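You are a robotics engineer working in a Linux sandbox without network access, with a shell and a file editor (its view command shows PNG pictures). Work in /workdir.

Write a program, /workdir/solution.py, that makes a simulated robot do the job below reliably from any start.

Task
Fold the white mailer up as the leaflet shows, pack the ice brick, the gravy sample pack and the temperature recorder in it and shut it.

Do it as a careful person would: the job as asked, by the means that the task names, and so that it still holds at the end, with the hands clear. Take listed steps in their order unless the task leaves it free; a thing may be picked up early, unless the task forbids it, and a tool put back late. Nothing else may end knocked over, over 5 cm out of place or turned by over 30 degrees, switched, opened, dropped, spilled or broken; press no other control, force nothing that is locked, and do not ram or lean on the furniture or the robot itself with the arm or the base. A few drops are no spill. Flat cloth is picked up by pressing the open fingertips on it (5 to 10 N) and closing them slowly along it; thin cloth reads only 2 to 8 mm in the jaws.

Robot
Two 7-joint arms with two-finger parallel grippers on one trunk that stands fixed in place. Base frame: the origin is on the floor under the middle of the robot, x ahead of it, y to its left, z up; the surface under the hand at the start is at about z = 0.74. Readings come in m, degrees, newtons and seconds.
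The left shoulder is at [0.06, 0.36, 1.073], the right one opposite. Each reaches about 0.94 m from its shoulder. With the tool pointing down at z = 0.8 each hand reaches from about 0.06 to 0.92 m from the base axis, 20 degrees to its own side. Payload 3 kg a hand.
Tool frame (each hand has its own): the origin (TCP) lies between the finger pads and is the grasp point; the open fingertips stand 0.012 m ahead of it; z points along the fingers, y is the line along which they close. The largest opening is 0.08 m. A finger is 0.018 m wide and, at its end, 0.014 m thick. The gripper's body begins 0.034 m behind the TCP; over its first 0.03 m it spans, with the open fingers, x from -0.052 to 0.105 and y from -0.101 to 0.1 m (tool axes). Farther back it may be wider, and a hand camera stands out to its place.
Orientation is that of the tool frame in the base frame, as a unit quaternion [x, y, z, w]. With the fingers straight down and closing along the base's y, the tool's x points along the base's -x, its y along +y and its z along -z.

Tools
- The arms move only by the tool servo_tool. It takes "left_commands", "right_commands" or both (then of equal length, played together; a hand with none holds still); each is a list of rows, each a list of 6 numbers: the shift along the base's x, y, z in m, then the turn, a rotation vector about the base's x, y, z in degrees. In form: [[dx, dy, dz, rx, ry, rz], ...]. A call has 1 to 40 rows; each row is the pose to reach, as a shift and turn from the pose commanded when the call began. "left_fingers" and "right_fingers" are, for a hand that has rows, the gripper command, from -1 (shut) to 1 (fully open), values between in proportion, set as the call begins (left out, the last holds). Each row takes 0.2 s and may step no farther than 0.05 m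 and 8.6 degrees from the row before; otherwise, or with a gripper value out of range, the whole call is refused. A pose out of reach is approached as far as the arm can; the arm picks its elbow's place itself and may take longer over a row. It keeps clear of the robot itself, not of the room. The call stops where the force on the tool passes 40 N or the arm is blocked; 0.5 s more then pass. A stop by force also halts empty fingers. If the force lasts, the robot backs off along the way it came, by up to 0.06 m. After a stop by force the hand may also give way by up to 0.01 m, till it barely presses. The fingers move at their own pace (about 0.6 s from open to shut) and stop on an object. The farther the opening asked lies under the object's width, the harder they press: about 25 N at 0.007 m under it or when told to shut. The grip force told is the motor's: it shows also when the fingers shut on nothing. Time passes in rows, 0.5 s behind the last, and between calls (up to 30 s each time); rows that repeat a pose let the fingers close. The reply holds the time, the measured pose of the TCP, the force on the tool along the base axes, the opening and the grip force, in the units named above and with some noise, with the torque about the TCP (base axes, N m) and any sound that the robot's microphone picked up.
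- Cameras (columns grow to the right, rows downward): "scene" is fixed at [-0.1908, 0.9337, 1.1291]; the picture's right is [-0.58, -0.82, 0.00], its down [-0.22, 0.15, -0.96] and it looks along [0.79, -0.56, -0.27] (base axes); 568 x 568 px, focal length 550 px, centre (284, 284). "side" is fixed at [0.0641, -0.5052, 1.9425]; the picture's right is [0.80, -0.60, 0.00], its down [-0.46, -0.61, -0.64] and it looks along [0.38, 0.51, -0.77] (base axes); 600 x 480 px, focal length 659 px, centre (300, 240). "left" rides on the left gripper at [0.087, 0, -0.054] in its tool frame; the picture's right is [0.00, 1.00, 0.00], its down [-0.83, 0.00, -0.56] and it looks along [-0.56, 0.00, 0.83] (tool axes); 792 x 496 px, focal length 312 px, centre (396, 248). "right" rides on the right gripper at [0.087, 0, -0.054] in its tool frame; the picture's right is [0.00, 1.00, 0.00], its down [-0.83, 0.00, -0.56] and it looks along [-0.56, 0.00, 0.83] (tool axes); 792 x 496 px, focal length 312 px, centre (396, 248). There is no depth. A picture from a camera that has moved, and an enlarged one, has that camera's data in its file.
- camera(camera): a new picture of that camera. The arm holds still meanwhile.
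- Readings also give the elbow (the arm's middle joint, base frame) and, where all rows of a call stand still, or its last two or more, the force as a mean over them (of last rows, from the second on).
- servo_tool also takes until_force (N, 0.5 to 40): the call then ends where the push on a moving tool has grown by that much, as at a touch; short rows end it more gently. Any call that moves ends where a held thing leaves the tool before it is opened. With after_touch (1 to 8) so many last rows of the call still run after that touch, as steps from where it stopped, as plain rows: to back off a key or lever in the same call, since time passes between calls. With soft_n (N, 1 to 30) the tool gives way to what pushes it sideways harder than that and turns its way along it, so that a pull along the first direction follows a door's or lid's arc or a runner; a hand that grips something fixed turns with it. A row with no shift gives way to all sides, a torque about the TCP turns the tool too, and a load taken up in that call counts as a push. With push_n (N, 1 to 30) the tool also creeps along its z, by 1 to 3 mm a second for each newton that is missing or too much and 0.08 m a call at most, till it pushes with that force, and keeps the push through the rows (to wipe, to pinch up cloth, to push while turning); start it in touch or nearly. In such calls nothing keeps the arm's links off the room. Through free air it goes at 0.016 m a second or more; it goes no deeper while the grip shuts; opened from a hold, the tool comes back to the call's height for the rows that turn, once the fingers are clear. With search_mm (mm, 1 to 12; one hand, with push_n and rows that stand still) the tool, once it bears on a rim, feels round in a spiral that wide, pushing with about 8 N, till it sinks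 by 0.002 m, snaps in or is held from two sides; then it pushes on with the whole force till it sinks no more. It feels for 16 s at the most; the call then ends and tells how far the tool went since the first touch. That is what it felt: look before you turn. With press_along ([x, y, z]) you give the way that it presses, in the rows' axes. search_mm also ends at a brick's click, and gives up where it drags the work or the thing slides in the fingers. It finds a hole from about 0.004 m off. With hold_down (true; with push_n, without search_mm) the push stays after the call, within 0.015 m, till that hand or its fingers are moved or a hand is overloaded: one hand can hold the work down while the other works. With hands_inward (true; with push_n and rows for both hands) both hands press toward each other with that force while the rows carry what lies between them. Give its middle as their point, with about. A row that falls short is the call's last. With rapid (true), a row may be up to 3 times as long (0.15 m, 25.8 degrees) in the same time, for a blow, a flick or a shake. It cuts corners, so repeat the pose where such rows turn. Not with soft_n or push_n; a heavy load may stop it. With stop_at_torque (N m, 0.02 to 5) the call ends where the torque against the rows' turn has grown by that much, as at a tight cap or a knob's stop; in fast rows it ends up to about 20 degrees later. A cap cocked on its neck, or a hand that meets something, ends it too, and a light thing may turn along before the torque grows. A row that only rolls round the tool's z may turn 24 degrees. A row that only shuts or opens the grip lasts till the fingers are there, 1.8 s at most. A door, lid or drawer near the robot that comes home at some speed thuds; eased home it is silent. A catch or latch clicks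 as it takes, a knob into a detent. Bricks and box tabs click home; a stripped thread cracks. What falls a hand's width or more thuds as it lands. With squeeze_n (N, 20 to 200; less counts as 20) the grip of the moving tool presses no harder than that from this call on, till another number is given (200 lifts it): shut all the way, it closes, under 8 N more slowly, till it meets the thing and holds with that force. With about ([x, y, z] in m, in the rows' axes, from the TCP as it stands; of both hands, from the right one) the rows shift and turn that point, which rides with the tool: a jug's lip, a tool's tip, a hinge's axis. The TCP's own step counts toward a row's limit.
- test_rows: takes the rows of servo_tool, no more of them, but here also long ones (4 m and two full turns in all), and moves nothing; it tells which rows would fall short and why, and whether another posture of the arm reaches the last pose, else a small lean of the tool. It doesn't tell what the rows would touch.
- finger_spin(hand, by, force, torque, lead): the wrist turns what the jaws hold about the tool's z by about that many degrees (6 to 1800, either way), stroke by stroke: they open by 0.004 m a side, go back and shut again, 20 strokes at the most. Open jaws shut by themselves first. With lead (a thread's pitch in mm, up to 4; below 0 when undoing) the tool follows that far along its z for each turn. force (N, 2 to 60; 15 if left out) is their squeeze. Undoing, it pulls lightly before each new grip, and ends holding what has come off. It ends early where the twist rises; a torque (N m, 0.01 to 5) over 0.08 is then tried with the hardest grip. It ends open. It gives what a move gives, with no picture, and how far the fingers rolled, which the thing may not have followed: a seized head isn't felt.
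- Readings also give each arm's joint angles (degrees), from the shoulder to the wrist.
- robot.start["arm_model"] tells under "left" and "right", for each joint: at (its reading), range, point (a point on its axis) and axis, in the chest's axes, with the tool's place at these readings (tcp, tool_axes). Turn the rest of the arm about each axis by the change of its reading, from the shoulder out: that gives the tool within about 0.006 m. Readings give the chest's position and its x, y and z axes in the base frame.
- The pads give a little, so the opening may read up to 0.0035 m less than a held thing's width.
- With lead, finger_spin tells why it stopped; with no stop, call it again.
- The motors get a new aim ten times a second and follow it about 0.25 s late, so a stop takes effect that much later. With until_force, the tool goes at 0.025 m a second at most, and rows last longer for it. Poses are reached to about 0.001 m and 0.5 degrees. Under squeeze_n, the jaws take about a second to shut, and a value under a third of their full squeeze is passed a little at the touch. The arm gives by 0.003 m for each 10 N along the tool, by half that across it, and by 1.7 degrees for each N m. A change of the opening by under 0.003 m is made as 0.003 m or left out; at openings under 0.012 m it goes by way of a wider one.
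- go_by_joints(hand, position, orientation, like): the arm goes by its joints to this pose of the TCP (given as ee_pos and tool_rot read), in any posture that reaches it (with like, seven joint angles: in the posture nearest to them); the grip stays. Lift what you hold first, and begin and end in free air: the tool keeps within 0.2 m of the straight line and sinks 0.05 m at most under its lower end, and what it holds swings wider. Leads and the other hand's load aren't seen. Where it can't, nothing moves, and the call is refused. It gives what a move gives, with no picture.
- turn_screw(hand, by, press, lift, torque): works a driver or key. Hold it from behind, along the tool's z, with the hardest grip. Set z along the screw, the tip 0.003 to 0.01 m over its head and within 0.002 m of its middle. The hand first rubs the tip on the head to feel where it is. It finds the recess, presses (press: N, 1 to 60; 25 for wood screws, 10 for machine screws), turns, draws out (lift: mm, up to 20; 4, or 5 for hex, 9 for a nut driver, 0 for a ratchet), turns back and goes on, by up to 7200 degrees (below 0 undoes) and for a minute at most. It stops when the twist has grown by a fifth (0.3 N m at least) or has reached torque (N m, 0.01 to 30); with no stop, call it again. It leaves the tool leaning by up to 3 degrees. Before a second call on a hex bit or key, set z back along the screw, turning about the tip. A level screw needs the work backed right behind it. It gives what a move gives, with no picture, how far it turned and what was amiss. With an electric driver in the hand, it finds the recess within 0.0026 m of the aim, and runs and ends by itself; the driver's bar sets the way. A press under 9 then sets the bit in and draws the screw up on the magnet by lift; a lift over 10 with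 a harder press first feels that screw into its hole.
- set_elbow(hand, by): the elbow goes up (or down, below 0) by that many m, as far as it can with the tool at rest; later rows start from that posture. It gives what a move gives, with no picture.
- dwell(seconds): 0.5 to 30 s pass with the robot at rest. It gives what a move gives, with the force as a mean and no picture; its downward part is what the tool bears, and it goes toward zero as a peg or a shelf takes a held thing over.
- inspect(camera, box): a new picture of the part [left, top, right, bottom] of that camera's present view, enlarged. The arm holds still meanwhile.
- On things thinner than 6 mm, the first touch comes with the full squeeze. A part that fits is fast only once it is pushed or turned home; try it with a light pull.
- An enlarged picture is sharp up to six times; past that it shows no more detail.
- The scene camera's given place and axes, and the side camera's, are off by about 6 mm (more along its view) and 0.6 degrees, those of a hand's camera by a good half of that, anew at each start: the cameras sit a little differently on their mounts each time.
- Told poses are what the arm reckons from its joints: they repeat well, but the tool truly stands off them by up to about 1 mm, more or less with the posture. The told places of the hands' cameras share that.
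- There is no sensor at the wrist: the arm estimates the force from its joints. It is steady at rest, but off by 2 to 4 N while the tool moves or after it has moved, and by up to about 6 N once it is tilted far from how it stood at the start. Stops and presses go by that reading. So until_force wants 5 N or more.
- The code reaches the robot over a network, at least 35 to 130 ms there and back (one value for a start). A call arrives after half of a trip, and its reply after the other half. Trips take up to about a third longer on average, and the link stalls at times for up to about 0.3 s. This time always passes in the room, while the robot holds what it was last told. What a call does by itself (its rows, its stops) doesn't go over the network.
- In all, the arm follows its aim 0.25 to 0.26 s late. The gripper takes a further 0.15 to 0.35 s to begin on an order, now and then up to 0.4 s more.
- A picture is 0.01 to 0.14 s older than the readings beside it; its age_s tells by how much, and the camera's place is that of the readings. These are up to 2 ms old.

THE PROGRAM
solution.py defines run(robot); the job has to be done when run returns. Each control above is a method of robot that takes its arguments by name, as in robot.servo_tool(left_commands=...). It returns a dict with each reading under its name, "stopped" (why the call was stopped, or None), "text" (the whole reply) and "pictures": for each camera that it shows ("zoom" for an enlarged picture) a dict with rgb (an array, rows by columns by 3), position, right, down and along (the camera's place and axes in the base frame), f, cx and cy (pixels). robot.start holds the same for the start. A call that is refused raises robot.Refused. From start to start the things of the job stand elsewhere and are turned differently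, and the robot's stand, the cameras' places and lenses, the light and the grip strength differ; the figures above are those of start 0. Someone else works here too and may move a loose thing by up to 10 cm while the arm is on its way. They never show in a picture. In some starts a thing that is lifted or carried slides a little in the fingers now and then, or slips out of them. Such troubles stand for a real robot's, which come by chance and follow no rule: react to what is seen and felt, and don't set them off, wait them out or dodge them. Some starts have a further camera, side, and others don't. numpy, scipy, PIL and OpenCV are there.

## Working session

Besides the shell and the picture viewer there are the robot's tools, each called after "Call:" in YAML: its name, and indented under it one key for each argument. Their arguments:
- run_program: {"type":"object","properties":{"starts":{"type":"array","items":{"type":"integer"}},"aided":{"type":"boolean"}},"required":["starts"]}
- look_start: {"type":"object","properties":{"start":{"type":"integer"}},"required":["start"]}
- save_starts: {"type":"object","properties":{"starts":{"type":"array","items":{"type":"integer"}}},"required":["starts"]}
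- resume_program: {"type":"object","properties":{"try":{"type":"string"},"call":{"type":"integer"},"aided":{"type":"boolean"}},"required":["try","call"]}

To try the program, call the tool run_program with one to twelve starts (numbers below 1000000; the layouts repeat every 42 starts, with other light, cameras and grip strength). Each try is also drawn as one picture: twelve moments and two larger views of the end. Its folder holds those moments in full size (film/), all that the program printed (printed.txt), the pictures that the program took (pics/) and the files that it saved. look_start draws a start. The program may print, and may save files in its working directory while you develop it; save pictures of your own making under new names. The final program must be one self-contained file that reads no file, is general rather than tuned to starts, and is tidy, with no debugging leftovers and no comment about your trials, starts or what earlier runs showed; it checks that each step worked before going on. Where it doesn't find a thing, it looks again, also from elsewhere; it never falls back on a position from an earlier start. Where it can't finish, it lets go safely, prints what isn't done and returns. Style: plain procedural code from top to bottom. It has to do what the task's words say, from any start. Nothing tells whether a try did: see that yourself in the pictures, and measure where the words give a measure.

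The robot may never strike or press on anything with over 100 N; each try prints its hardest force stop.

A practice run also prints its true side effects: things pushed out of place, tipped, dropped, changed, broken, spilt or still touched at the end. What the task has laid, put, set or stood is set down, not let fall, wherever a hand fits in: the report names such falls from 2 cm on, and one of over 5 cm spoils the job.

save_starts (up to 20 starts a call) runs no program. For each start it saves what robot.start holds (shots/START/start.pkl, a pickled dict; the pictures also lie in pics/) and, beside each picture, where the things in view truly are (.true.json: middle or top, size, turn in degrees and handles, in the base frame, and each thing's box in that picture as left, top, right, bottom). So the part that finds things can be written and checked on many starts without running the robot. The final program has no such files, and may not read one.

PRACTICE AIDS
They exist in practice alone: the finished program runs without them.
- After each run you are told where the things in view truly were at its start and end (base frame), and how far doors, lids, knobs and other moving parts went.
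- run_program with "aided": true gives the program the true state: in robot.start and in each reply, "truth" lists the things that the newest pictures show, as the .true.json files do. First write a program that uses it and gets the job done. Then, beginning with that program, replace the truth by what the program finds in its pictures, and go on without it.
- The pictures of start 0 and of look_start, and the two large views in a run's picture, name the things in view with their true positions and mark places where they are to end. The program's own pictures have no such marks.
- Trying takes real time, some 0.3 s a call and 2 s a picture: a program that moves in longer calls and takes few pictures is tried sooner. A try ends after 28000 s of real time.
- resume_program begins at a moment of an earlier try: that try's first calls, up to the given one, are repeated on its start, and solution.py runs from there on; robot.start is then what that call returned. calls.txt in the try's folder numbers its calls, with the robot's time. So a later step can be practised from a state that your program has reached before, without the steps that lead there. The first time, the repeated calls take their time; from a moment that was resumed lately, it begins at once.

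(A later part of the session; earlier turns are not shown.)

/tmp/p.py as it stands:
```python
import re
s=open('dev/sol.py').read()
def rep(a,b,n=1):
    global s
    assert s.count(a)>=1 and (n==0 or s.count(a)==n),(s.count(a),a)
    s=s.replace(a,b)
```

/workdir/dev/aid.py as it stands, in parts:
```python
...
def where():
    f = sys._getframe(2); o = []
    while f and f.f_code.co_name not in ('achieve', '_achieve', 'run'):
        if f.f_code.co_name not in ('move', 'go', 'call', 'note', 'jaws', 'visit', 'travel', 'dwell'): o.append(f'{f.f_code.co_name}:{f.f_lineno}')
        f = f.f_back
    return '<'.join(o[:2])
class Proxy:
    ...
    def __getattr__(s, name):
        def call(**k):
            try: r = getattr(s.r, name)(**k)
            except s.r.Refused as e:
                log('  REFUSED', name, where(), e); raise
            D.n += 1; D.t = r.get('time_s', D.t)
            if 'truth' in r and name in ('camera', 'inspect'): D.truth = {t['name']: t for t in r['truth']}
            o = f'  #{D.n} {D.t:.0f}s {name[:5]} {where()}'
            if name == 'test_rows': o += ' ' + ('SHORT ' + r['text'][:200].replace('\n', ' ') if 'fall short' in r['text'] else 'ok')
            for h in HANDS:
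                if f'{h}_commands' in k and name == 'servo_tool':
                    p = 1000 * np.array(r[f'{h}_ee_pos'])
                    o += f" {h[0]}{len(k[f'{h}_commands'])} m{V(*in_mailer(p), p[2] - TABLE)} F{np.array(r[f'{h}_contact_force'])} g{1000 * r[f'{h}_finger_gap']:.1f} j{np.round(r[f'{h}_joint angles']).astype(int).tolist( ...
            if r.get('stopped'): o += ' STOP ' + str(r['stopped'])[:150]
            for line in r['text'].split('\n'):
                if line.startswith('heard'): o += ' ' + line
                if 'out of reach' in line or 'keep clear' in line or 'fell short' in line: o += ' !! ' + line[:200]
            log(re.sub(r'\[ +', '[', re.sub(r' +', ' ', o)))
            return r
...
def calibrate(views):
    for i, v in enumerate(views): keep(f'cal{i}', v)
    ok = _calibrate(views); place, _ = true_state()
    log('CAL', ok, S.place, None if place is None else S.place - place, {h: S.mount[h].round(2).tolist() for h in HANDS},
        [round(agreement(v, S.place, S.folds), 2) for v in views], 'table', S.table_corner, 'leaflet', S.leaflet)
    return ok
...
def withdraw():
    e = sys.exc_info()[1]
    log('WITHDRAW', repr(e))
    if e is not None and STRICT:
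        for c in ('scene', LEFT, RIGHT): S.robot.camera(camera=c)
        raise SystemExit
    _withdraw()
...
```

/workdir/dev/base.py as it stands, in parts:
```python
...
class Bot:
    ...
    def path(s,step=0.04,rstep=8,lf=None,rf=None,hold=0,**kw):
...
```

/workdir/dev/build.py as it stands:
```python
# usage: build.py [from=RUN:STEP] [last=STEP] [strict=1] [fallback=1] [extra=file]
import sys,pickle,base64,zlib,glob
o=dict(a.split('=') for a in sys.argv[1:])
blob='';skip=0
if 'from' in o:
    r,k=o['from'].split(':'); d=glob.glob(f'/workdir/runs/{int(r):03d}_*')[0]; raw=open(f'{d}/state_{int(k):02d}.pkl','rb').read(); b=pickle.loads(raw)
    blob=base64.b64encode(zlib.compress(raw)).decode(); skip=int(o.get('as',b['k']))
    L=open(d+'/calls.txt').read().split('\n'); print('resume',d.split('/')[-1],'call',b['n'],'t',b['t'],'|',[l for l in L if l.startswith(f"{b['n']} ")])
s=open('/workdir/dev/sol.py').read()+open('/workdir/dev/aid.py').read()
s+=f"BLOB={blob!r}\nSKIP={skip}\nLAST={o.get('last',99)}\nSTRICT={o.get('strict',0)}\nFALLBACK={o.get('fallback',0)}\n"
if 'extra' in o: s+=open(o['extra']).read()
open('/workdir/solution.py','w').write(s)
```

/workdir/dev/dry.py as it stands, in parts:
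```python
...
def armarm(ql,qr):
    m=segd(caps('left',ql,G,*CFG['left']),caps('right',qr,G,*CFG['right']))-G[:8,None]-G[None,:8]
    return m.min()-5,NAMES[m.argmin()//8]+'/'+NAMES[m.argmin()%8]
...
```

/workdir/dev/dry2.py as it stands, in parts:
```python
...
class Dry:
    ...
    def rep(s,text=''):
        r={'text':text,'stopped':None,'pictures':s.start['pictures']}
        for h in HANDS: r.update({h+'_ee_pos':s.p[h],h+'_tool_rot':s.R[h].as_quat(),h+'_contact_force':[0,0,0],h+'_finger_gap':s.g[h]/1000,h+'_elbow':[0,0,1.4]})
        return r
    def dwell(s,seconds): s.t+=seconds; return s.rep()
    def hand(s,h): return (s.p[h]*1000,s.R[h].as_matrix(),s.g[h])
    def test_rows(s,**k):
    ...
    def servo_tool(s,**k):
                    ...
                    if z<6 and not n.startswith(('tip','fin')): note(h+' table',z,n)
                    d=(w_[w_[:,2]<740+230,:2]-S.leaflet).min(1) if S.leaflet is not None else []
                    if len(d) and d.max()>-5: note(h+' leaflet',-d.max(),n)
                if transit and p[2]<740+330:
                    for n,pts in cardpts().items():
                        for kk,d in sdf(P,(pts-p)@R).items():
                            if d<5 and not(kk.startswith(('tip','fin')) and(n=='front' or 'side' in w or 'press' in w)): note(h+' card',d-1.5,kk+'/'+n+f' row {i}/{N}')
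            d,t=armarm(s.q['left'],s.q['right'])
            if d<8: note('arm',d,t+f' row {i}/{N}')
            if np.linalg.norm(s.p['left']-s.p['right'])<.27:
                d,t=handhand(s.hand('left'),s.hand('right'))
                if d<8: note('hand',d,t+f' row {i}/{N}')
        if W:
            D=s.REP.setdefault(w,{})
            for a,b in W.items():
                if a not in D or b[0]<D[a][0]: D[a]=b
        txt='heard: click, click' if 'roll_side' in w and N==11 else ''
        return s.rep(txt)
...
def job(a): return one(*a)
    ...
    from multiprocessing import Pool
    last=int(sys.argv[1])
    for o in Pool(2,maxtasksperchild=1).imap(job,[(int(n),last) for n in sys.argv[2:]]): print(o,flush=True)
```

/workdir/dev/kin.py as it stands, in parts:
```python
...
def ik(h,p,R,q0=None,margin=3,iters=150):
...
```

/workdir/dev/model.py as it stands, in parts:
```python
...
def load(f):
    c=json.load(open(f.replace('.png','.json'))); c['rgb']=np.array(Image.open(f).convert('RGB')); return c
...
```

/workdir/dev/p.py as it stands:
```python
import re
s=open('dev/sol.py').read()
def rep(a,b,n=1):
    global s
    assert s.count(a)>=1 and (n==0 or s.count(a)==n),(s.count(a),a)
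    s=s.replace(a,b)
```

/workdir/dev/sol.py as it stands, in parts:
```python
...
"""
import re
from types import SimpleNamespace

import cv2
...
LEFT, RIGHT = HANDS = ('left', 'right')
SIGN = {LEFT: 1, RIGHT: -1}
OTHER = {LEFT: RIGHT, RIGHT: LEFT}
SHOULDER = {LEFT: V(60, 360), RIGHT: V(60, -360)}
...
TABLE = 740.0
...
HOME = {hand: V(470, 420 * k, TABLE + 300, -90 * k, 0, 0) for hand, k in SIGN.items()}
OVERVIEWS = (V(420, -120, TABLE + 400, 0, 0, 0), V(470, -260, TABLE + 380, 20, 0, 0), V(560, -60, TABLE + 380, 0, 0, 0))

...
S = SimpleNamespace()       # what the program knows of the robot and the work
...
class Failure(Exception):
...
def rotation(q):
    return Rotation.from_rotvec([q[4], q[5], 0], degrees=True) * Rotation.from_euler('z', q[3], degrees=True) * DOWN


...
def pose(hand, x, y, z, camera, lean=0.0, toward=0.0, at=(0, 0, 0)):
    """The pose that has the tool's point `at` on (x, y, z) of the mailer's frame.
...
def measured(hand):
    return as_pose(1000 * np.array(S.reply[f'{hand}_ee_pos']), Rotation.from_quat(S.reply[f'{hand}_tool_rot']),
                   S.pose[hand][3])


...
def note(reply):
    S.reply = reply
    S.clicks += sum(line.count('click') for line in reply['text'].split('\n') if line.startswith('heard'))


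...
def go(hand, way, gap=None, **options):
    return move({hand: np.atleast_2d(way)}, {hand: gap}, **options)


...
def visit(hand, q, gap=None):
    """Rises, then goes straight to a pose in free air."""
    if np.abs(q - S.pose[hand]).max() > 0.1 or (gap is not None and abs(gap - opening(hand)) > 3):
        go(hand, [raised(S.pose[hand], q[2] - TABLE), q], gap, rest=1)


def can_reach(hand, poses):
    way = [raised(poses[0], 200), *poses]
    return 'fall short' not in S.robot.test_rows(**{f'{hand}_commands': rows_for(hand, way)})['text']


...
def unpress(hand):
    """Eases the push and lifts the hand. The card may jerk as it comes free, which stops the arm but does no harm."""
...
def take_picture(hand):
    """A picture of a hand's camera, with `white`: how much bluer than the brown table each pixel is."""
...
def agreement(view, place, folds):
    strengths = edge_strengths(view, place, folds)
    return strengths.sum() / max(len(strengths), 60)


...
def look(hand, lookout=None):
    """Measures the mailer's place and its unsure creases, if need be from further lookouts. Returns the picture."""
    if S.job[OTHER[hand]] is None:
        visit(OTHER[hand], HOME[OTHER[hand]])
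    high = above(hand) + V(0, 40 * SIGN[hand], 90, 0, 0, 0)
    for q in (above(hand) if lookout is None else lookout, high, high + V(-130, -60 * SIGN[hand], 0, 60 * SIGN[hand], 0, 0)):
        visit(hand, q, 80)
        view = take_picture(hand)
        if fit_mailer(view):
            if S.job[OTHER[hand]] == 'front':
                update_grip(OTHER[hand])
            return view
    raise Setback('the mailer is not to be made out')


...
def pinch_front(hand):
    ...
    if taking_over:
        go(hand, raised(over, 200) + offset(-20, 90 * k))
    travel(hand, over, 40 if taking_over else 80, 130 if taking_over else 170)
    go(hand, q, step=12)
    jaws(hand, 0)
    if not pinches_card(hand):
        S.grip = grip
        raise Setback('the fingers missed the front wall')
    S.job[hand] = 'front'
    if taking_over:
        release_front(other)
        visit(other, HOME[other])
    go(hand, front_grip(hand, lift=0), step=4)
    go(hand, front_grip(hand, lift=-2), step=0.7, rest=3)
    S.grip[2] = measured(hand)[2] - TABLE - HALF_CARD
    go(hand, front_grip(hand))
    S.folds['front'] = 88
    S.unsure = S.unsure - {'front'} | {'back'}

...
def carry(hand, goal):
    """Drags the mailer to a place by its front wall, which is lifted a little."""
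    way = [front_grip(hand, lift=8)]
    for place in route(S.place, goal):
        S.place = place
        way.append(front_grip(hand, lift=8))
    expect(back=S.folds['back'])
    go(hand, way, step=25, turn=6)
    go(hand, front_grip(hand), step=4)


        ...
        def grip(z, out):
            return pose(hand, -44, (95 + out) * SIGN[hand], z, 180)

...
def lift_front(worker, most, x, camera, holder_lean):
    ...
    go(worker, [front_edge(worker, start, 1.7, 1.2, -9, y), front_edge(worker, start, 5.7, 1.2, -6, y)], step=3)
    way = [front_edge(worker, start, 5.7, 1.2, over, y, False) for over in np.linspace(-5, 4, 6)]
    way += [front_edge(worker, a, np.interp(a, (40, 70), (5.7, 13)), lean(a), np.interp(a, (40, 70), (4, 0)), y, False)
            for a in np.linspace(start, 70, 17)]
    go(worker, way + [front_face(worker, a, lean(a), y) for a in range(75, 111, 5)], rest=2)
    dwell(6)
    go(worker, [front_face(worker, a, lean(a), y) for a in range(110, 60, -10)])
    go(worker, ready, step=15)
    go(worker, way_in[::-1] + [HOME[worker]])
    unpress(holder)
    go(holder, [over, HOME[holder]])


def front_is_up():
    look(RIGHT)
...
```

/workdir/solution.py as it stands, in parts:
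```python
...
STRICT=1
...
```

```bash
cd /workdir && cat > /tmp/e.py <<'EOF'
exec(open('/workdir/dev/p.py').read())
import re
rep("""OVERVIEWS = (""","""HOME_JOINTS = [-4, -22, -4, 146, 0, 56, -97]
OVERVIEWS = (""")
rep("""def can_reach(hand, poses):""","""def raise_elbow(hand):
    \"\"\"Brings an elbow that has swung to one side back over the line from the shoulder to the wrist.\"\"\"
    _, pitch, twist, *_ = np.radians(S.reply[f'{hand}_joint angles'])
    if abs(np.sin(pitch) * np.sin(twist)) > 0.22:
        note(S.robot.set_elbow(hand=hand, by=0.2))


def go_home(hand):
    \"\"\"Takes a hand out of the way and its arm back to the posture that leaves the joints most room.\"\"\"
    q = HOME[hand]
    visit(hand, q)
    raise_elbow(hand)
    if np.abs(np.subtract(S.reply[f'{hand}_joint angles'], HOME_JOINTS)).max() > 40:
        with suppress(S.robot.Refused):
            note(S.robot.go_by_joints(hand=hand, position=list(q[:3] / 1000), orientation=list(rotation(q).as_quat()),
                                      like=HOME_JOINTS))


def can_reach(hand, poses):""")
rep("import re\n","import re\nfrom contextlib import suppress\n")
s=re.sub(r'visit\((\w+(?:\[hand\])?), HOME\[\1\]\)',r'go_home(\1)',s)
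s=s.replace("visit(OTHER[hand], HOME[OTHER[hand]])","go_home(OTHER[hand])")
rep("""        visit(hand, q, 80)
        view = take_picture(hand)
        if fit_mailer""","""        with suppress(OutOfReach):
            visit(hand, q, 80)
        view = take_picture(hand)
        if fit_mailer""")
rep("""    go(worker, way_in[::-1] + [HOME[worker]])
    unpress(holder)
    go(holder, [over, HOME[holder]])
""","""    go(worker, way_in[::-1] + [HOME[worker]])
    unpress(holder)
    go(holder, over)
    go_home(holder)
    go_home(worker)
""")
rep("""    go(hand, way, step=25, turn=6)
""","""    go(hand, way, step=25, turn=6)
    raise_elbow(hand)
""")
rep("""    S.job[hand] = 'front'
    if taking_over:""","""    S.job[hand] = 'front'
    S.grip[2] += measured(hand)[2] - q[2]
    if taking_over:""")
open('dev/sol.py','w').write(s)
s=open('dev/aid.py').read()
rep("""            if r.get('stopped')""","""            if name in ('set_elbow', 'go_by_joints'): o += f" {k['hand'][0]} {np.round(r[k['hand'] + '_joint angles']).astype(int).tolist()} e{(measured(k['hand']) - S.pose[k['hand']])} {r['text'][:0]}"
            if r.get('stopped')""")
rep("""f'{f.f_code.co_name}:{f.f_lineno}')""","""f'{f.f_code.co_name}:{f.f_lineno}')""")
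rep("""{(measured(k['hand']) - S.pose[k['hand']])}""","""{1000 * np.array(r[k['hand'] + '_ee_pos']) - S.pose[k['hand']][:3]}""")
rep("[round(agreement(v, S.place, S.folds), 2) for v in views]","round(float(min(agreement(v, S.place, S.folds) for v in views)), 2)")
rep("    if e is not None and STRICT:","    if e is not None and STRICT and 'not in the fingers' not in str(e) and 'met something' not in str(e) and 'has moved' not in str(e):")
open('dev/aid.py','w').write(s)
s=open('dev/dry2.py').read()
rep("h+'_elbow':[0,0,1.4]","h+'_elbow':[0,0,1.4],h+'_joint angles':list(s.q[h])")
rep("    def hand(s,h)","""    def set_elbow(s,hand,by):
        for _ in range(12):
            q=s.q[hand].copy(); d=np.clip(q[2]-(0 if abs(q[2])<90 else 160*np.sign(q[2])),-8,8); q[2]-=d; q[0]+=d*.7
            q,e=ik(hand,s.p[hand],s.R[hand],q,iters=30)
            if e<1e-3: s.q[hand]=q
        return s.rep()
    def go_by_joints(s,hand,position,orientation,like):
        s.q[hand],e=ik(hand,s.p[hand],s.R[hand],like); return s.rep()
    def hand(s,h)""")
open('dev/dry2.py','w').write(s)
EOF
python3 /tmp/e.py && grep -n "HOME\[" dev/sol.py; python3 dev/dry2.py 99 3 0 | cut -c1-200;  python3 dev/build.py strict=1 fallback=1
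```

```text
334:    q = HOME[hand]
729:        move({LEFT: [HOME[LEFT]], RIGHT: [overview]}, {LEFT: 80, RIGHT: 80}, rest=1)
1074:    go(worker, way_in[::-1] + [HOME[worker]])
1103:        go(RIGHT, [S.pose[RIGHT] + offset(80, -60, 40), HOME[RIGHT]])
start 3 [541. 143.  64.] calls 281 t 848
  roll_side:1247 arm -37 j6/j6 row 14/15; hand 8 body2/wrist row 14/15
  roll_side:1249 arm -36 j6/j6 row 0/7
  roll_side:1250 arm -25 j6/j6 row 0/6
  roll_side:1259 arm -25 j6/j6 row 0/5
  roll_side:1260 arm -25 j6/j6 row 0/11
  roll_side:1261 arm -25 j6/j6 row 0/5
  roll_side:1263 arm -25 j6/j6 row 0/12
  roll_side:1266 arm -26 j6/j6 row 0/7
  pinch_front:902<hold_front:963<fold_ears:1168 arm -21 j6/j6 row 9/10
  pinch_front:903<hold_front:963<fold_ears:1168 arm -38 j6/j6 row 3/4
  pinch_front:904<hold_front:963<fold_ears:1168 arm -38 j6/j6 row 0/5
  release_front:927<pinch_front:911<hold_front:963<fold_ears:1168 arm -38 j6/j6 row 0/5
  release_front:928<pinch_front:911<hold_front:963<fold_ears:1168 arm -31 j6/j6 row 0/5
  pack:852 right card 1 body/right inner row 13/14; right reach -34 row 0/14 [161. -96. -89. 100. -96.  91.  81.]
  pack:853 right card -1 aux/lid row 2/4
  pack:854 right card -1 aux/lid row 0/5; right reach -14 row 2/5 [161. -96. -96.  99. -97.  83.  80.]
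  pack:848 right reach -8 row 12/13 [161. -96. -87. 102. -97.  94.  83.]
  pack:850 right reach -20 row 4/5 [161. -86. -96.  99. -87.  83.  81.]
  pack:856 right reach -15 row 4/6 [161. -86. -95. 100. -87.  84.  83.]
  hold_side:987<fold_wing:1319 right card -4 aux/right wing row 5/6
  hold_side:988<fold_wing:1319 right card -4 aux/right wing row 0/5
  release_side:997<shut_lid:1351 right card -4 aux/right wing row 0/5
  release_side:998<shut_lid:1351 right card 2 wrist/right wing row 0/11
start 0 [456. 249.   0.] calls 299 t 886
  roll_side:1247 arm -50 j6/j6 row 14/15; hand 8 body2/wrist row 14/15
  roll_side:1249 arm -49 j6/j6 row 0/7
  roll_side:1250 arm -38 j6/j6 row 0/6
  roll_side:1259 arm -38 j6/j6 row 0/5
  roll_side:1260 arm -37 j6/j6 row 0/11
  roll_side:1261 arm -38 j6/j6 row 0/5
  roll_side:1263 arm -37 j6/j6 row 0/12
  roll_side:1266 arm -38 j6/j6 row 0/7
  pinch_front:902<hold_front:963<fold_ears:1168 arm -26 j6/j6 row 9/10
  pinch_front:903<hold_front:963<fold_ears:1168 arm -44 j6/j6 row 3/4
  pinch_front:904<hold_front:963<fold_ears:1168 arm -44 j6/j6 row 0/5
  release_front:927<pinch_front:911<hold_front:963<fold_ears:1168 arm -44 j6/j6 row 0/5
  release_front:928<pinch_front:911<hold_front:963<fold_ears:1168 arm -37 j6/j6 row 0/5
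  pack:852 right card 1 body/right inner row 13/14
  pack:853 right card -1 aux/lid row 2/4
  pack:854 right card -1 aux/lid row 0/5
  hold_side:987<fold_wing:1319 right card -4 aux/right wing row 5/6
  hold_side:988<fold_wing:1319 right card -4 aux/right wing row 0/5
  release_side:997<shut_lid:1351 right card -4 aux/right wing row 0/5
  release_side:998<shut_lid:1351 right card 2 wrist/right wing row 0/11
```

```bash
cd /workdir && head -c 900 runs/071_start3/joints.txt; echo; wc runs/071_start3/joints.txt; ls runs/064_start3 runs/073_start0; grep -n "j\[" runs/06[2-9]*/log.txt | head -5 | cut -c1-200
```

```text
left 646.9 152.7 793.0 69.0 -69.1 26.5 | 13.3 57.9 -14.7 86.2 75.8 95.6 32.2
left 630.9 153.0 793.0 69.0 -69.1 26.5 | 14.0 55.6 -14.7 90.6 75.6 94.7 30.2
right 505.2 -16.4 795.6 -1.0 0.2 -0.0 | 55.8 30.9 -16.8 123.2 18.8 28.1 25.4
right 462.2 -185.7 905.6 -1.0 0.2 -0.0 | 54.6 -1.9 -31.4 149.0 -1.4 32.5 25.2
right 602.8 76.1 997.4 89.0 0.0 0.0 | 54.3 31.4 -19.5 86.7 11.3 64.0 -56.5
right 592.8 76.3 922.4 89.0 0.0 0.0 | 53.7 34.7 -17.4 92.4 12.3 54.9 -56.7
right 549.5 77.0 901.2 89.0 -0.2 -13.7 | 66.9 29.0 -25.1 111.1 3.4 32.8 -45.7
right 522.0 77.5 867.5 89.0 -0.5 -27.5 | 82.7 33.3 -37.9 121.2 -8.7 14.7 -28.1
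right 517.1 77.6 856.7 89.0 -0.5 -31.3 | 88.0 36.7 -42.6 122.9 -10.5 10.2 -23.2
right 513.9 77.7 847.2 89.0 -0.6 -34.6 | 92.3 40.5 -46.3 123.9 -11.1 6.7 -19.7
right 514.9 77.6 853.2 89.0 0.0 0.0 | 55.1 31.6 -11.7 108.8 8.8 40.6 -50.6
right 509.0 77.8 824.6 89.0 0.0 0.0 | 56.0 34.4 -1
  16  240 1235 runs/071_start3/joints.txt
runs/064_start3:
calls.txt
film
film.png
joints.txt
log.txt
pics
printed.txt
solution.py

runs/073_start0:
calls.txt
film
film.png
log.txt
pics
printed.txt
solution.py
state_00.pkl
state_01.pkl
state_02.pkl
state_03.pkl
views
```

```bash
cd /workdir && for r in 060 061 062 063 064 066 070; do echo == $r; awk 'NR%7==1' runs/${r}_start3/joints.txt | head -9; done
```

```text
== 060
right 666.8 -109.8 813.5 79.9 21.5 -3.6 | -19.0 47.0 39.7 109.9 -17.6 24.2 -55.6
left 559.6 231.5 855.4 -155.0 -9.1 -4.2 | -27.8 19.0 38.6 138.7 -9.9 20.7 -137.3
right 580.3 110.3 803.4 -65.0 29.9 13.9 | 16.4 49.4 24.4 94.1 24.5 36.9 77.5
right 610.4 45.6 882.2 -65.0 70.7 33.0 | -14.0 60.9 45.4 90.9 44.4 62.0 52.8
== 061
right 480.0 -400.0 1040.0 90.0 0.0 0.0 | -51.8 -27.4 44.1 143.6 22.3 58.7 -113.3
right 636.5 -20.0 787.5 -78.0 72.4 15.4 | -16.1 63.9 39.1 94.3 52.4 52.5 42.3
right 530.0 26.7 785.5 -90.0 74.0 0.0 | -23.4 62.4 52.5 116.6 80.0 29.2 17.7
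left 469.2 180.0 796.2 -90.0 0.0 -2.0 | 8.1 17.7 12.5 147.5 -16.1 13.3 -54.2
== 062
right 682.1 -60.1 946.7 -90.0 74.0 0.0 | -24.5 44.4 44.9 103.1 63.8 49.8 50.7
right 526.0 26.1 813.9 0.0 28.0 0.0 | 14.7 32.9 24.8 122.2 42.2 15.0 -5.6
right 526.0 16.7 783.6 0.0 0.0 0.0 | 47.6 35.2 -8.4 115.0 9.8 30.5 32.2
== 063
right 526.0 -108.8 811.9 0.0 52.0 0.0 | -33.4 41.3 52.5 132.2 62.4 22.3 -50.6
right 526.0 16.7 784.6 0.0 0.0 0.0 | 47.4 35.3 -8.1 115.1 9.7 29.9 32.2
right 526.0 16.7 854.6 0.0 0.0 0.0 | 48.1 28.6 -9.2 116.7 7.8 35.1 33.7
== 064
right 525.6 -43.7 858.5 -0.1 0.2 -0.1 | 44.9 21.6 -10.5 124.8 7.2 33.9 29.2
right 470.2 43.0 795.5 90.0 -0.0 -2.0 | 40.9 30.7 3.4 121.7 -7.7 26.5 -39.6
left 649.9 100.1 787.5 78.0 -72.4 15.4 | 2.0 54.4 6.7 92.7 72.5 75.3 34.8
left 545.0 55.4 785.5 90.0 -74.0 0.0 | 2.4 41.9 13.7 120.0 94.3 62.0 18.8
left 540.0 153.0 832.0 0.0 -38.0 0.0 | 6.6 21.3 10.7 132.4 68.6 35.3 -44.5
left 540.0 66.1 821.9 0.0 -52.0 0.0 | 7.6 28.7 15.3 125.9 85.0 40.8 -55.5
left 541.0 64.6 784.0 0.0 0.0 0.0 | 49.6 32.6 -16.7 122.2 21.2 27.6 16.4
== 066
left 540.0 64.0 785.0 0.0 0.0 0.0 | 49.2 32.5 -16.2 122.4 19.8 27.4 18.1
right 419.0 -265.0 760.6 35.0 0.0 0.0 | 16.7 18.6 -1.3 158.1 1.3 3.1 -20.8
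right 542.5 107.0 869.0 0.0 0.0 0.0 | 41.8 35.4 2.5 98.5 -2.3 46.4 45.3
right 550.0 51.0 779.0 0.0 0.0 0.0 | 40.1 40.7 -0.2 105.2 -0.1 34.0 40.2
right 550.0 79.0 780.6 -0.0 0.0 0.0 | 42.7 42.9 -1.0 100.7 1.0 36.3 41.4
== 070
left 509.0 192.8 840.0 -1.0 0.0 0.0 | 36.4 14.2 -14.8 141.4 9.4 25.0 12.8
right 568.2 10.7 947.4 -29.1 90.0 -1.6 | 30.5 29.0 -11.9 121.1 111.0 84.3 -31.3
right 591.0 7.8 876.8 -91.0 82.0 -1.4 | 30.1 37.3 -11.4 114.4 109.0 78.2 29.7
right 505.3 -15.2 796.0 -1.0 0.0 0.0 | 55.8 30.9 -16.8 123.2 18.9 28.1 25.2
left 300.0 450.0 1160.0 0.0 0.0 0.0 | -0.4 -59.3 -13.4 151.2 -11.4 87.3 -6.5
right 513.6 79.7 858.3 89.0 -0.5 -31.3 | 87.9 36.1 -42.3 123.0 -11.0 10.7 -22.8
```

```bash
cd /workdir && cat > /tmp/t.py <<'EOF'
import sys; sys.path.insert(0,'/workdir/dev')
from dry import *
print(armarm([8.1,17.7,12.5,147.5,-16.1,13.3,-54.2],[47.6,35.2,-8.4,115,9.8,30.5,32.2]))
print(armarm([49.6,32.6,-16.7,122.2,21.2,27.6,16.4],[40.9,30.7,3.4,121.7,-7.7,26.5,-39.6]))
print(armarm([-104,-41,123,135,65,38,-172],[-52,27,105,129,-30,62,26]))
EOF
python3 /tmp/t.py; sed -i "s/if d<8: note('arm',d,t+f' row {i}\/{N}')/if d<8: note('arm',d,t+f' row {i}\/{N} {s.q[LEFT].round()} {s.q[RIGHT].round()}')/" dev/dry2.py;  python3 dev/dry2.py 7 3 0 | cut -c1-200 | grep -v 12[56]; python3 -c "
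import pickle
m=pickle.load(open('shots/0/start.pkl','rb'))['arm_model']['left']; print(m['range'])"
```

```text
(np.float64(38.37772341003269), 'handU/handU')
(np.float64(-80.38449735665958), 'j6/l7')
(np.float64(10.185965215213912), 'fore/handU')
start 3 [541. 143.  64.] calls 133 t 403
  roll_side:1247 arm -37 j6/j6 row 14/15 [ 39.  18. -15. 149.  17.  13. -81.] [ 58.  39. -16. 109.  19.  34.  30.]; hand 8 body2/wrist row 14/15
  roll_side:1249 arm -36 j6/j6 row 0/7 [ 39.  18. -15. 149.  17.  13. -81.] [ 58.  39. -16. 109.  19.  34.  30.]
start 0 [456. 249.   0.] calls 151 t 439
  roll_side:1247 arm -50 j6/j6 row 14/15 [ 47.  19. -21. 148.  25.  14. -87.] [ 58.  39. -16. 109.  19.  34.  30.]; hand 8 body2/wrist row 14/15
  roll_side:1249 arm -49 j6/j6 row 0/7 [ 47.  19. -21. 148.  25.  14. -87.] [ 58.  39. -16. 109.  19.  34.  30.]
[[-164.0, 164.0], [-99.0, 99.0], [-164.0, 164.0], [6.0, 174.0], [-164.0, 164.0], [-33.0, 179.0], [-209.0, 119.0]]
```

```bash
cd /workdir && cat > /tmp/e.py <<'EOF'
exec(open('/workdir/dev/p.py').read())
a=s.index('def raise_elbow(hand):'); b=s.index('def can_reach(hand, poses):')
s=s[:a]+'''def elbow_is_out(hand, slack):
    return abs(S.reply[f'{hand}_joint angles'][2] - ELBOW_OUT) < slack


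def mind_posture(hand):
    """In free air, brings the arm back to a posture with the elbow a little outward, which leaves the other arm room."""
    if not elbow_is_out(hand, 8):
        q, joints = S.pose[hand], S.reply[f'{hand}_joint angles']
        wrist = (q[:3] - rotation(q).apply([0, 0, 210]))[:2] - SHOULDER[hand]
        inward = -SIGN[hand] * np.degrees(np.arctan2(wrist[1], wrist[0]))
        like = [inward - ELBOW_OUT, joints[1] * np.cos(np.radians(joints[2])), ELBOW_OUT, *joints[3:]]
        with suppress(S.robot.Refused):
            note(S.robot.go_by_joints(hand=hand, position=list(q[:3] / 1000), orientation=list(rotation(q).as_quat()),
                                      like=[float(angle) for angle in like]))


def go_home(hand):
    visit(hand, HOME[hand])
    mind_posture(hand)


'''+s[b:]
rep("HOME_JOINTS = [-4, -22, -4, 146, 0, 56, -97]\n","ELBOW_OUT = 20.0            # angle of the upper arm's roll joint\n")
rep("""    go(hand, way, step=25, turn=6)
    raise_elbow(hand)
""","""    go(hand, way, step=25, turn=6)
""")
rep("""            visit(hand, q, 80)
        view = take_picture(hand)
        if fit_mailer""","""            visit(hand, q, 80)
            if q[2] > TABLE + 250:
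                mind_posture(hand)
        view = take_picture(hand)
        if fit_mailer""")
open('dev/sol.py','w').write(s)
s=open('dev/dry2.py').read()
rep("    last=int(sys.argv[1])\n","    last=int(sys.argv[1])\n    import os; exec(os.environ.get('SET',''))\n")
rep("        txt='heard","        if TRACE and any(t in w.split('<')[0] for t in TRACE): print(w,s.q[LEFT].round(),s.q[RIGHT].round())\n        txt='heard")
rep("VERB=0\n","VERB=0; TRACE=()\n")
open('dev/dry2.py','w').write(s)
EOF
python3 /tmp/e.py; for e in 10 20 32; do echo E $e; SET="sol.ELBOW_OUT=$e" python3 dev/dry2.py 99 3 0 | grep -v 'card' | cut -c1-200; done;  SET="TRACE=('carry','pinch_front')" python3 dev/dry2.py 11 0 | grep -E "carry|:91[0-9]" | cut -c1-200
```

```text
E 10
start 3 [541. 143.  64.] calls 281 t 848
  roll_side:1251 arm -38 j6/j6 row 14/15 [ 37.  18. -13. 149.  15.  13. -80.] [ 63.  41. -21. 108.  24.  36.  26.]; hand 8 body2/wrist row 14/15
  roll_side:1253 arm -37 j6/j6 row 0/7 [ 37.  18. -13. 149.  15.  13. -80.] [ 63.  40. -21. 109.  24.  35.  26.]
  roll_side:1254 arm -26 j6/j6 row 0/6 [ 37.  18. -13. 149.  15.  13. -80.] [ 62.  39. -21. 111.  25.  34.  25.]
  roll_side:1263 arm -26 j6/j6 row 0/5 [ 37.  18. -13. 149.  15.  13. -80.] [ 62.  40. -21. 111.  25.  34.  25.]
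  roll_side:1264 arm -26 j6/j6 row 0/11 [ 37.  18. -13. 149.  15.  13. -80.] [ 62.  40. -21. 111.  25.  34.  25.]
  roll_side:1265 arm -26 j6/j6 row 0/5 [ 37.  18. -13. 149.  15.  13. -80.] [ 62.  40. -21. 111.  25.  34.  25.]
  roll_side:1267 arm -26 j6/j6 row 0/12 [ 37.  18. -13. 149.  15.  13. -80.] [ 62.  40. -21. 111.  25.  34.  25.]
  roll_side:1270 arm -27 j6/j6 row 0/7 [ 37.  18. -13. 149.  15.  13. -80.] [ 62.  39. -22. 111.  25.  34.  25.]
  pinch_front:907<hold_front:967<fold_ears:1172 arm 6 j6/handU row 4/10 [ 37.  18. -13. 149.  15.  13. -80.] [ 33.  20.  14. 120. -10.  40. -37.]
  pinch_front:908<hold_front:967<fold_ears:1172 arm -1 j6/j6 row 2/4 [ 37.  18. -13. 149.  15.  13. -80.] [ 35.  31.  11. 119. -14.  30. -34.]
  pinch_front:909<hold_front:967<fold_ears:1172 arm -1 j6/j6 row 0/5 [ 37.  18. -13. 149.  15.  13. -80.] [ 35.  33.  10. 118. -15.  29. -33.]
  release_front:932<pinch_front:916<hold_front:967<fold_ears:1172 arm -1 j6/j6 row 0/5 [ 37.  18. -13. 149.  15.  13. -80.] [ 35.  33.  10. 118. -15.  29. -33.]
  release_front:933<pinch_front:916<hold_front:967<fold_ears:1172 arm 5 j6/j6 row 0/5 [ 40.  14. -17. 150.  11.  16. -77.] [ 35.  33.  10. 118. -15.  29. -33.]
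start 0 [456. 249.   0.] calls 299 t 886
  look:625<hold_front:972<crease_back:1096 arm -58 fore/j6 row 12/14 [ -97.  -51.  116.  133.   75.   47. -176.] [ -9.  -5.  58. 127.   5.  56.   6.]
  press:359<crease_back:1097 arm -52 fore/j6 row 0/21 [ -97.  -51.  116.  133.   75.   47. -176.] [ 40.  -3.  10. 127.   1.  56.  10.]
  crease_back:1101 arm -22 j6/j6 row 14/40 [ -97.  -61.  110.  114.   45.   72. -151.] [ 21.  50.   9.  97.  28.  23. -79.]
  crease_back:1105 arm 1 j6/j6 row 8/10 [-100.  -60.  108.  103.   41.   81. -147.] [ 21.  50.   9.  97.  28.  23. -79.]
  unpress:377<crease_back:1106 arm -25 j6/j6 row 8/10 [-100.  -60.  108.  103.   41.   81. -147.] [ 21.  46.   9.  99.  28.  25. -78.]
  crease_back:1107 arm -20 j6/j6 row 0/14 [-100.  -60.  108.  103.   41.   81. -147.] [ 18.  42.   9. 103.  29.  25. -81.]
  look:625<back_is_creased:1113 arm -54 fore/j6 row 12/14 [ -98.  -50.  117.  133.   74.   46. -176.] [ 11.  -4.  39. 127.   3.  56.   8.]
  go_home:342<hold_front:969<fold_back:1123 arm -51 fore/j6 row 0/14 [ -98.  -50.  117.  133.   74.   46. -176.] [ 40.  -3.  10. 127.   1.  56.  10.]
  look:625<hold_front:972<fold_back:1123 arm -57 fore/j6 row 14/15 [-101.  -51.  119.  127.   71.   47. -186.] [-10.  -6.  63. 127.   6.  56.  24.]
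  go_home:342<fold_back:1124 arm -55 fore/handU row 0/15 [-101.  -51.  119.  127.   71.   47. -186.] [ 43.  -3.  10. 127.   1.  56.  28.]
  look:625<fold_back:1131 arm -8 fore/l7 row 14/15 [-134.  -67.  131.   83.   58.   72. -174.] [ -9.  -6.  61. 127.   6.  56.  24.]
  fold_back:1136 arm -13 fore/handU row 2/16 [-134.  -67.  131.   83.   58.   72. -174.] [ 40.  -6.   5. 134.  22.  49.  22.]
  fold_back:1138 arm -40 fore/j6 row 28/30 [-134.  -67.  131.   83.   58.   72. -174.] [ 65.  53. -29.  87.  51.  50.  76.]
  fold_back:1139 arm -38 fore/j6 row 0/19 [-134.  -67.  131.   83.   58.   72. -174.] [ 65.  54. -29.  87.  51.  50.  76.]
  fold_back:1141 arm -41 fore/j6 row 2/17 [-134.  -67.  131.   83.   58.   72. -174.] [ 60.  51. -25.  88.  56.  51.  70.]
  roll_side:1251 arm -46 j6/j6 row 14/15 [ 43.  18. -18. 149.  20.  13. -84.] [ 63.  41. -21. 108.  24.  36.  26.]; hand 8 body2/wrist row 14/15
  roll_side:1253 arm -45 j6/j6 row 0/7 [ 43.  18. -18. 149.  20.  13. -84.] [ 63.  40. -21. 109.  24.  35.  26.]
  roll_side:1254 arm -35 j6/j6 row 0/6 [ 43.  18. -18. 149.  20.  13. -84.] [ 62.  39. -21. 111.  25.  34.  25.]
  roll_side:1263 arm -35 j6/j6 row 0/5 [ 43.  18. -18. 149.  20.  13. -84.] [ 62.  40. -21. 111.  25.  34.  25.]
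  roll_side:1264 arm -35 j6/j6 row 0/11 [ 43.  18. -18. 149.  20.  13. -84.] [ 62.  40. -21. 111.  25.  34.  25.]
  roll_side:1265 arm -35 j6/j6 row 0/5 [ 43.  18. -18. 149.  20.  13. -84.] [ 62.  40. -21. 111.  25.  34.  25.]
  roll_side:1267 arm -35 j6/j6 row 0/12 [ 43.  18. -18. 149.  20.  13. -84.] [ 62.  40. -21. 111.  25.  34.  25.]
  roll_side:1270 arm -36 j6/j6 row 0/7 [ 43.  18. -18. 149.  20.  13. -84.] [ 62.  39. -22. 111.  25.  34.  25.]
  pinch_front:907<hold_front:967<fold_ears:1172 arm -2 j6/handU row 4/10 [ 43.  18. -18. 149.  20.  13. -84.] [ 33.  20.  14. 120. -10.  40. -37.]
  pinch_front:908<hold_front:967<fold_ears:1172 arm -7 j6/j6 row 3/4 [ 43.  18. -18. 149.  20.  13. -84.] [ 35.  33.  10. 118. -15.  29. -33.]
  pinch_front:909<hold_front:967<fold_ears:1172 arm -7 j6/j6 row 0/5 [ 43.  18. -18. 149.  20.  13. -84.] [ 35.  33.  10. 118. -15.  29. -33.]
  release_front:932<pinch_front:916<hold_front:967<fold_ears:1172 arm -7 j6/j6 row 0/5 [ 43.  18. -18. 149.  20.  13. -84.] [ 35.  33.  10. 118. -15.  29. -33.]
  release_front:933<pinch_front:916<hold_front:967<fold_ears:1172 arm -0 j6/j6 row 0/5 [ 46.  14. -22. 150.  16.  16. -81.] [ 35.  33.  10. 118. -15.  29. -33.]
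E 20
start 3 [541. 143.  64.] calls 281 t 848
  roll_side:1251 arm -23 j6/j6 row 14/15 [ 30.  17.  -8. 149.   7.  12. -74.] [ 59.  40. -18. 109.  20.  35.  29.]; hand 8 body2/wrist row 14/15
  roll_side:1253 arm -22 j6/j6 row 0/7 [ 30.  17.  -8. 149.   7.  12. -74.] [ 59.  40. -18. 109.  20.  35.  29.]
  roll_side:1254 arm -11 j6/j6 row 0/6 [ 30.  17.  -8. 149.   7.  12. -74.] [ 59.  39. -18. 111.  20.  33.  27.]
  roll_side:1263 arm -11 j6/j6 row 0/5 [ 30.  17.  -8. 149.   7.  12. -74.] [ 59.  39. -18. 111.  20.  33.  27.]
  roll_side:1264 arm -11 j6/j6 row 0/11 [ 30.  17.  -8. 149.   7.  12. -74.] [ 58.  39. -18. 111.  20.  33.  27.]
  roll_side:1265 arm -11 j6/j6 row 0/5 [ 30.  17.  -8. 149.   7.  12. -74.] [ 59.  39. -18. 111.  20.  33.  27.]
  roll_side:1267 arm -11 j6/j6 row 0/12 [ 30.  17.  -8. 149.   7.  12. -74.] [ 58.  39. -18. 111.  20.  33.  27.]
  roll_side:1270 arm -11 j6/j6 row 0/7 [ 30.  17.  -8. 149.   7.  12. -74.] [ 59.  38. -18. 112.  20.  33.  27.]
start 0 [456. 249.   0.] calls 299 t 886
  look:625<hold_front:972<crease_back:1096 arm -67 fore/j6 row 12/14 [ -97.  -51.  116.  133.   75.   47. -176.] [-27. -11.  75. 126.  13.  57.   1.]
  press:359<crease_back:1097 arm -53 fore/j6 row 0/21 [ -97.  -51.  116.  133.   75.   47. -176.] [ 30.  -3.  20. 127.   1.  56.   9.]
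  crease_back:1101 arm -13 j6/j6 row 14/40 [ -97.  -61.  110.  114.   45.   72. -151.] [ 15.  51.  15.  98.  18.  21. -73.]
  unpress:377<crease_back:1106 arm -15 j6/j6 row 8/10 [-100.  -60.  108.  103.   41.   81. -147.] [ 15.  47.  15. 100.  18.  23. -72.]
  crease_back:1107 arm -10 j6/j6 row 0/14 [-100.  -60.  108.  103.   41.   81. -147.] [ 11.  43.  16. 104.  19.  24. -75.]
  look:625<back_is_creased:1113 arm -57 fore/j6 row 12/14 [ -98.  -50.  117.  133.   74.   46. -176.] [ -7.  -5.  57. 127.   5.  56.   7.]
  go_home:342<hold_front:969<fold_back:1123 arm -52 fore/j6 row 0/14 [ -98.  -50.  117.  133.   74.   46. -176.] [ 30.  -3.  20. 127.   1.  56.   9.]
  look:625<hold_front:972<fold_back:1123 arm -66 fore/j6 row 14/15 [-101.  -51.  119.  127.   71.   47. -186.] [-29. -16.  79. 126.  18.  58.  15.]
  go_home:342<fold_back:1124 arm -55 fore/handU row 0/15 [-101.  -51.  119.  127.   71.   47. -186.] [ 32.  -3.  21. 127.   1.  56.  27.]
  look:625<fold_back:1131 arm -8 fore/l7 row 14/15 [-134.  -67.  131.   83.   58.   72. -174.] [-28. -15.  78. 126.  17.  58.  16.]
  fold_back:1136 arm -13 fore/handU row 2/16 [-134.  -67.  131.   83.   58.   72. -174.] [ 29.  -7.  15. 134.  23.  49.  21.]
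  fold_back:1138 arm -37 fore/j6 row 28/30 [-134.  -67.  131.   83.   58.   72. -174.] [ 59.  51. -22.  87.  44.  47.  79.]
  fold_back:1139 arm -36 fore/j6 row 0/19 [-134.  -67.  131.   83.   58.   72. -174.] [ 59.  51. -22.  87.  44.  47.  79.]
  fold_back:1141 arm -38 fore/j6 row 2/17 [-134.  -67.  131.   83.   58.   72. -174.] [ 55.  49. -18.  89.  50.  47.  73.]
  roll_side:1251 arm -32 j6/j6 row 14/15 [ 35.  17. -12. 149.  13.  12. -78.] [ 59.  40. -18. 109.  20.  35.  29.]; hand 8 body2/wrist row 14/15
  roll_side:1253 arm -31 j6/j6 row 0/7 [ 35.  17. -12. 149.  13.  12. -78.] [ 59.  40. -18. 109.  20.  35.  29.]
  roll_side:1254 arm -20 j6/j6 row 0/6 [ 35.  17. -12. 149.  13.  12. -78.] [ 59.  39. -18. 111.  20.  33.  27.]
  roll_side:1263 arm -20 j6/j6 row 0/5 [ 35.  17. -12. 149.  13.  12. -78.] [ 59.  39. -18. 111.  20.  33.  27.]
  roll_side:1264 arm -20 j6/j6 row 0/11 [ 35.  17. -12. 149.  13.  12. -78.] [ 58.  39. -18. 111.  20.  33.  27.]
  roll_side:1265 arm -20 j6/j6 row 0/5 [ 35.  17. -12. 149.  13.  12. -78.] [ 59.  39. -18. 111.  20.  33.  27.]
  roll_side:1267 arm -20 j6/j6 row 0/12 [ 35.  17. -12. 149.  13.  12. -78.] [ 58.  39. -18. 111.  20.  33.  27.]
  roll_side:1270 arm -20 j6/j6 row 0/7 [ 35.  17. -12. 149.  13.  12. -78.] [ 59.  38. -18. 112.  20.  33.  27.]
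E 32
start 3 [541. 143.  64.] calls 281 t 848
  roll_side:1251 arm -15 j6/j6 row 14/15 [ 27.  17.  -5. 149.   4.  12. -72.] [ 56.  39. -14. 109.  16.  34.  32.]; hand 8 body2/wrist row 14/15
  roll_side:1253 arm -14 j6/j6 row 0/7 [ 27.  17.  -5. 149.   4.  12. -72.] [ 56.  39. -14. 109.  16.  34.  31.]
  roll_side:1254 arm -2 j6/j6 row 0/6 [ 27.  17.  -5. 149.   4.  12. -72.] [ 55.  38. -14. 112.  16.  32.  30.]
  roll_side:1263 arm -2 j6/j6 row 0/5 [ 27.  17.  -5. 149.   4.  12. -72.] [ 55.  38. -14. 111.  16.  32.  30.]
  roll_side:1264 arm -2 j6/j6 row 0/11 [ 27.  17.  -5. 149.   4.  12. -72.] [ 55.  38. -14. 111.  16.  32.  30.]
  roll_side:1265 arm -2 j6/j6 row 0/5 [ 27.  17.  -5. 149.   4.  12. -72.] [ 55.  38. -14. 112.  16.  32.  30.]
  roll_side:1267 arm -2 j6/j6 row 0/12 [ 27.  17.  -5. 149.   4.  12. -72.] [ 55.  38. -14. 111.  16.  32.  30.]
  roll_side:1270 arm -3 j6/j6 row 0/7 [ 27.  17.  -5. 149.   4.  12. -72.] [ 55.  38. -14. 112.  16.  32.  30.]
start 0 [456. 249.   0.] calls 299 t 886
  look:625<hold_front:972<crease_back:1096 arm -80 fore/j6 row 12/14 [ -97.  -51.  116.  133.   75.   47. -176.] [-38. -29.  82. 125.  32.  64. -13.]
  press:359<crease_back:1097 arm -54 fore/j6 row 0/21 [ -97.  -51.  116.  133.   75.   47. -176.] [ 16.  -3.  34. 127.   2.  56.   9.]
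  crease_back:1101 arm 4 j6/j6 row 14/40 [ -97.  -61.  110.  114.   44.   72. -151.] [  8.  52.  23.  99.   3.  20. -63.]
  unpress:377<crease_back:1106 arm 1 j6/j6 row 8/10 [-100.  -60.  108.  103.   41.   81. -147.] [  7.  49.  23. 100.   4.  22. -62.]
  crease_back:1107 arm 8 j6/j6 row 0/14 [-100.  -60.  108.  103.   41.   81. -147.] [  3.  45.  25. 104.   5.  22. -65.]
  look:625<back_is_creased:1113 arm -81 fore/j6 row 12/14 [ -98.  -49.  117.  133.   74.   45. -176.] [-36. -23.  81. 125.  26.  61.  -9.]
  go_home:342<hold_front:969<fold_back:1123 arm -53 fore/j6 row 0/14 [ -98.  -49.  117.  133.   74.   45. -176.] [ 16.  -3.  34. 127.   2.  56.   9.]
  look:625<hold_front:972<fold_back:1123 arm -75 fore/j6 row 14/15 [-101.  -51.  119.  127.   70.   47. -186.] [-37. -33.  82. 124.  37.  66.   2.]
  go_home:342<fold_back:1124 arm -54 fore/handU row 0/15 [-101.  -51.  119.  127.   70.   47. -186.] [ 18.  -3.  35. 127.   2.  56.  27.]
  look:625<fold_back:1131 arm -8 fore/l7 row 14/15 [-134.  -67.  131.   83.   58.   72. -173.] [-36. -33.  82. 125.  36.  66.   2.]
  fold_back:1136 arm -13 fore/handU row 2/16 [-134.  -67.  131.   83.   58.   72. -173.] [ 15.  -7.  28. 134.  25.  50.  20.]
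  fold_back:1138 arm -32 fore/j6 row 28/30 [-134.  -67.  131.   83.   58.   72. -173.] [ 52.  49. -13.  88.  36.  44.  83.]
  fold_back:1139 arm -31 fore/j6 row 0/19 [-134.  -67.  131.   83.   58.   72. -173.] [ 52.  50. -13.  88.  36.  44.  83.]
  fold_back:1141 arm -33 fore/j6 row 2/17 [-134.  -67.  131.   83.   58.   72. -173.] [47. 48. -8. 90. 41. 44. 76.]
  roll_side:1251 arm -15 j6/j6 row 14/15 [ 27.  17.  -5. 149.   4.  12. -71.] [ 56.  39. -14. 109.  16.  34.  32.]; hand 8 body2/wrist row 14/15
  roll_side:1253 arm -14 j6/j6 row 0/7 [ 27.  17.  -5. 149.   4.  12. -71.] [ 56.  39. -14. 109.  16.  34.  31.]
  roll_side:1254 arm -2 j6/j6 row 0/6 [ 27.  17.  -5. 149.   4.  12. -71.] [ 55.  38. -14. 112.  16.  32.  30.]
  roll_side:1263 arm -2 j6/j6 row 0/5 [ 27.  17.  -5. 149.   4.  12. -71.] [ 55.  38. -14. 111.  16.  32.  30.]
  roll_side:1264 arm -2 j6/j6 row 0/11 [ 27.  17.  -5. 149.   4.  12. -71.] [ 55.  38. -14. 111.  16.  32.  30.]
  roll_side:1265 arm -2 j6/j6 row 0/5 [ 27.  17.  -5. 149.   4.  12. -71.] [ 55.  38. -14. 112.  16.  32.  30.]
  roll_side:1267 arm -2 j6/j6 row 0/12 [ 27.  17.  -5. 149.   4.  12. -71.] [ 55.  38. -14. 111.  16.  32.  30.]
  roll_side:1270 arm -3 j6/j6 row 0/7 [ 27.  17.  -5. 149.   4.  12. -71.] [ 55.  38. -14. 112.  16.  32.  30.]
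pinch_front:918<hold_front:967<crease_back:1096 [ -80.  -45.  108.  158.   87.   41. -140.] [ -25.  -22.   16.  146.    7.   56. -104.]
pinch_front:919<hold_front:967<crease_back:1096 [ -80.  -45.  109.  158.   88.   41. -140.] [ -25.  -22.   16.  146.    7.   56. -104.]
carry:958<hold_front:970<crease_back:1096 [ -96.  -50.  115.  134.   74.   47. -175.] [ -25.  -22.   16.  146.    7.   56. -104.]
carry:959<hold_front:970<crease_back:1096 [ -97.  -51.  116.  133.   75.   47. -176.] [ -25.  -22.   16.  146.    7.   56. -104.]
carry:958<hold_front:970<fold_back:1123 [-100.  -50.  118.  127.   70.   47. -185.] [ -23.  -22.   14.  146.    6.   56. -103.]
carry:959<hold_front:970<fold_back:1123 [-101.  -51.  119.  127.   71.   47. -186.] [ -23.  -22.   14.  146.    6.   56. -103.]
pinch_front:918<hold_front:967<fold_ears:1172 [  14.   25.    1.  133.    3.   21. -143.] [ -21.  -22.   13.  146.    6.   56. -103.]
pinch_front:919<hold_front:967<fold_ears:1172 [  14.   25.    1.  133.    3.   21. -143.] [ -21.  -22.   13.  146.    6.   56. -103.]
carry:958<hold_front:970<fold_ears:1172 [ 37.  16. -14. 149.  13.  13. -78.] [ -21.  -22.   13.  146.    6.   56. -103.]
carry:959<hold_front:970<fold_ears:1172 [ 37.  18. -13. 149.  14.  12. -79.] [ -21.  -22.   13.  146.    6.   56. -103.]
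pinch_front:918<hold_front:967<fold_ears:1172 [ -20.  -21.   11.  146.    5.   55. -102.] [ 28.  34.  17. 118. -22.  30. -28.]
pinch_front:919<hold_front:967<fold_ears:1172 [ -20.  -21.   11.  146.    5.   55. -102.] [ 28.  34.  17. 118. -22.  30. -28.]
carry:958<hold_front:970<fold_ears:1172 [ -27.  -22.   18.  146.    8.   56. -105.] [ 12.  23.  17. 137. -21.  20. -42.]
carry:959<hold_front:970<fold_ears:1172 [ -27.  -22.   18.  146.    8.   56. -105.] [ 13.  24.  16. 137. -22.  19. -42.]
carry:958<hold_front:970<stand_for_packing:1280 [ -26.  -22.   17.  146.    8.   56. -104.] [ 22.  30.  17. 124. -22.  27. -33.]
carry:959<hold_front:970<stand_for_packing:1280 [ -26.  -22.   17.  146.    8.   56. -104.] [ 23.  31.  17. 124. -22.  26. -33.]
```

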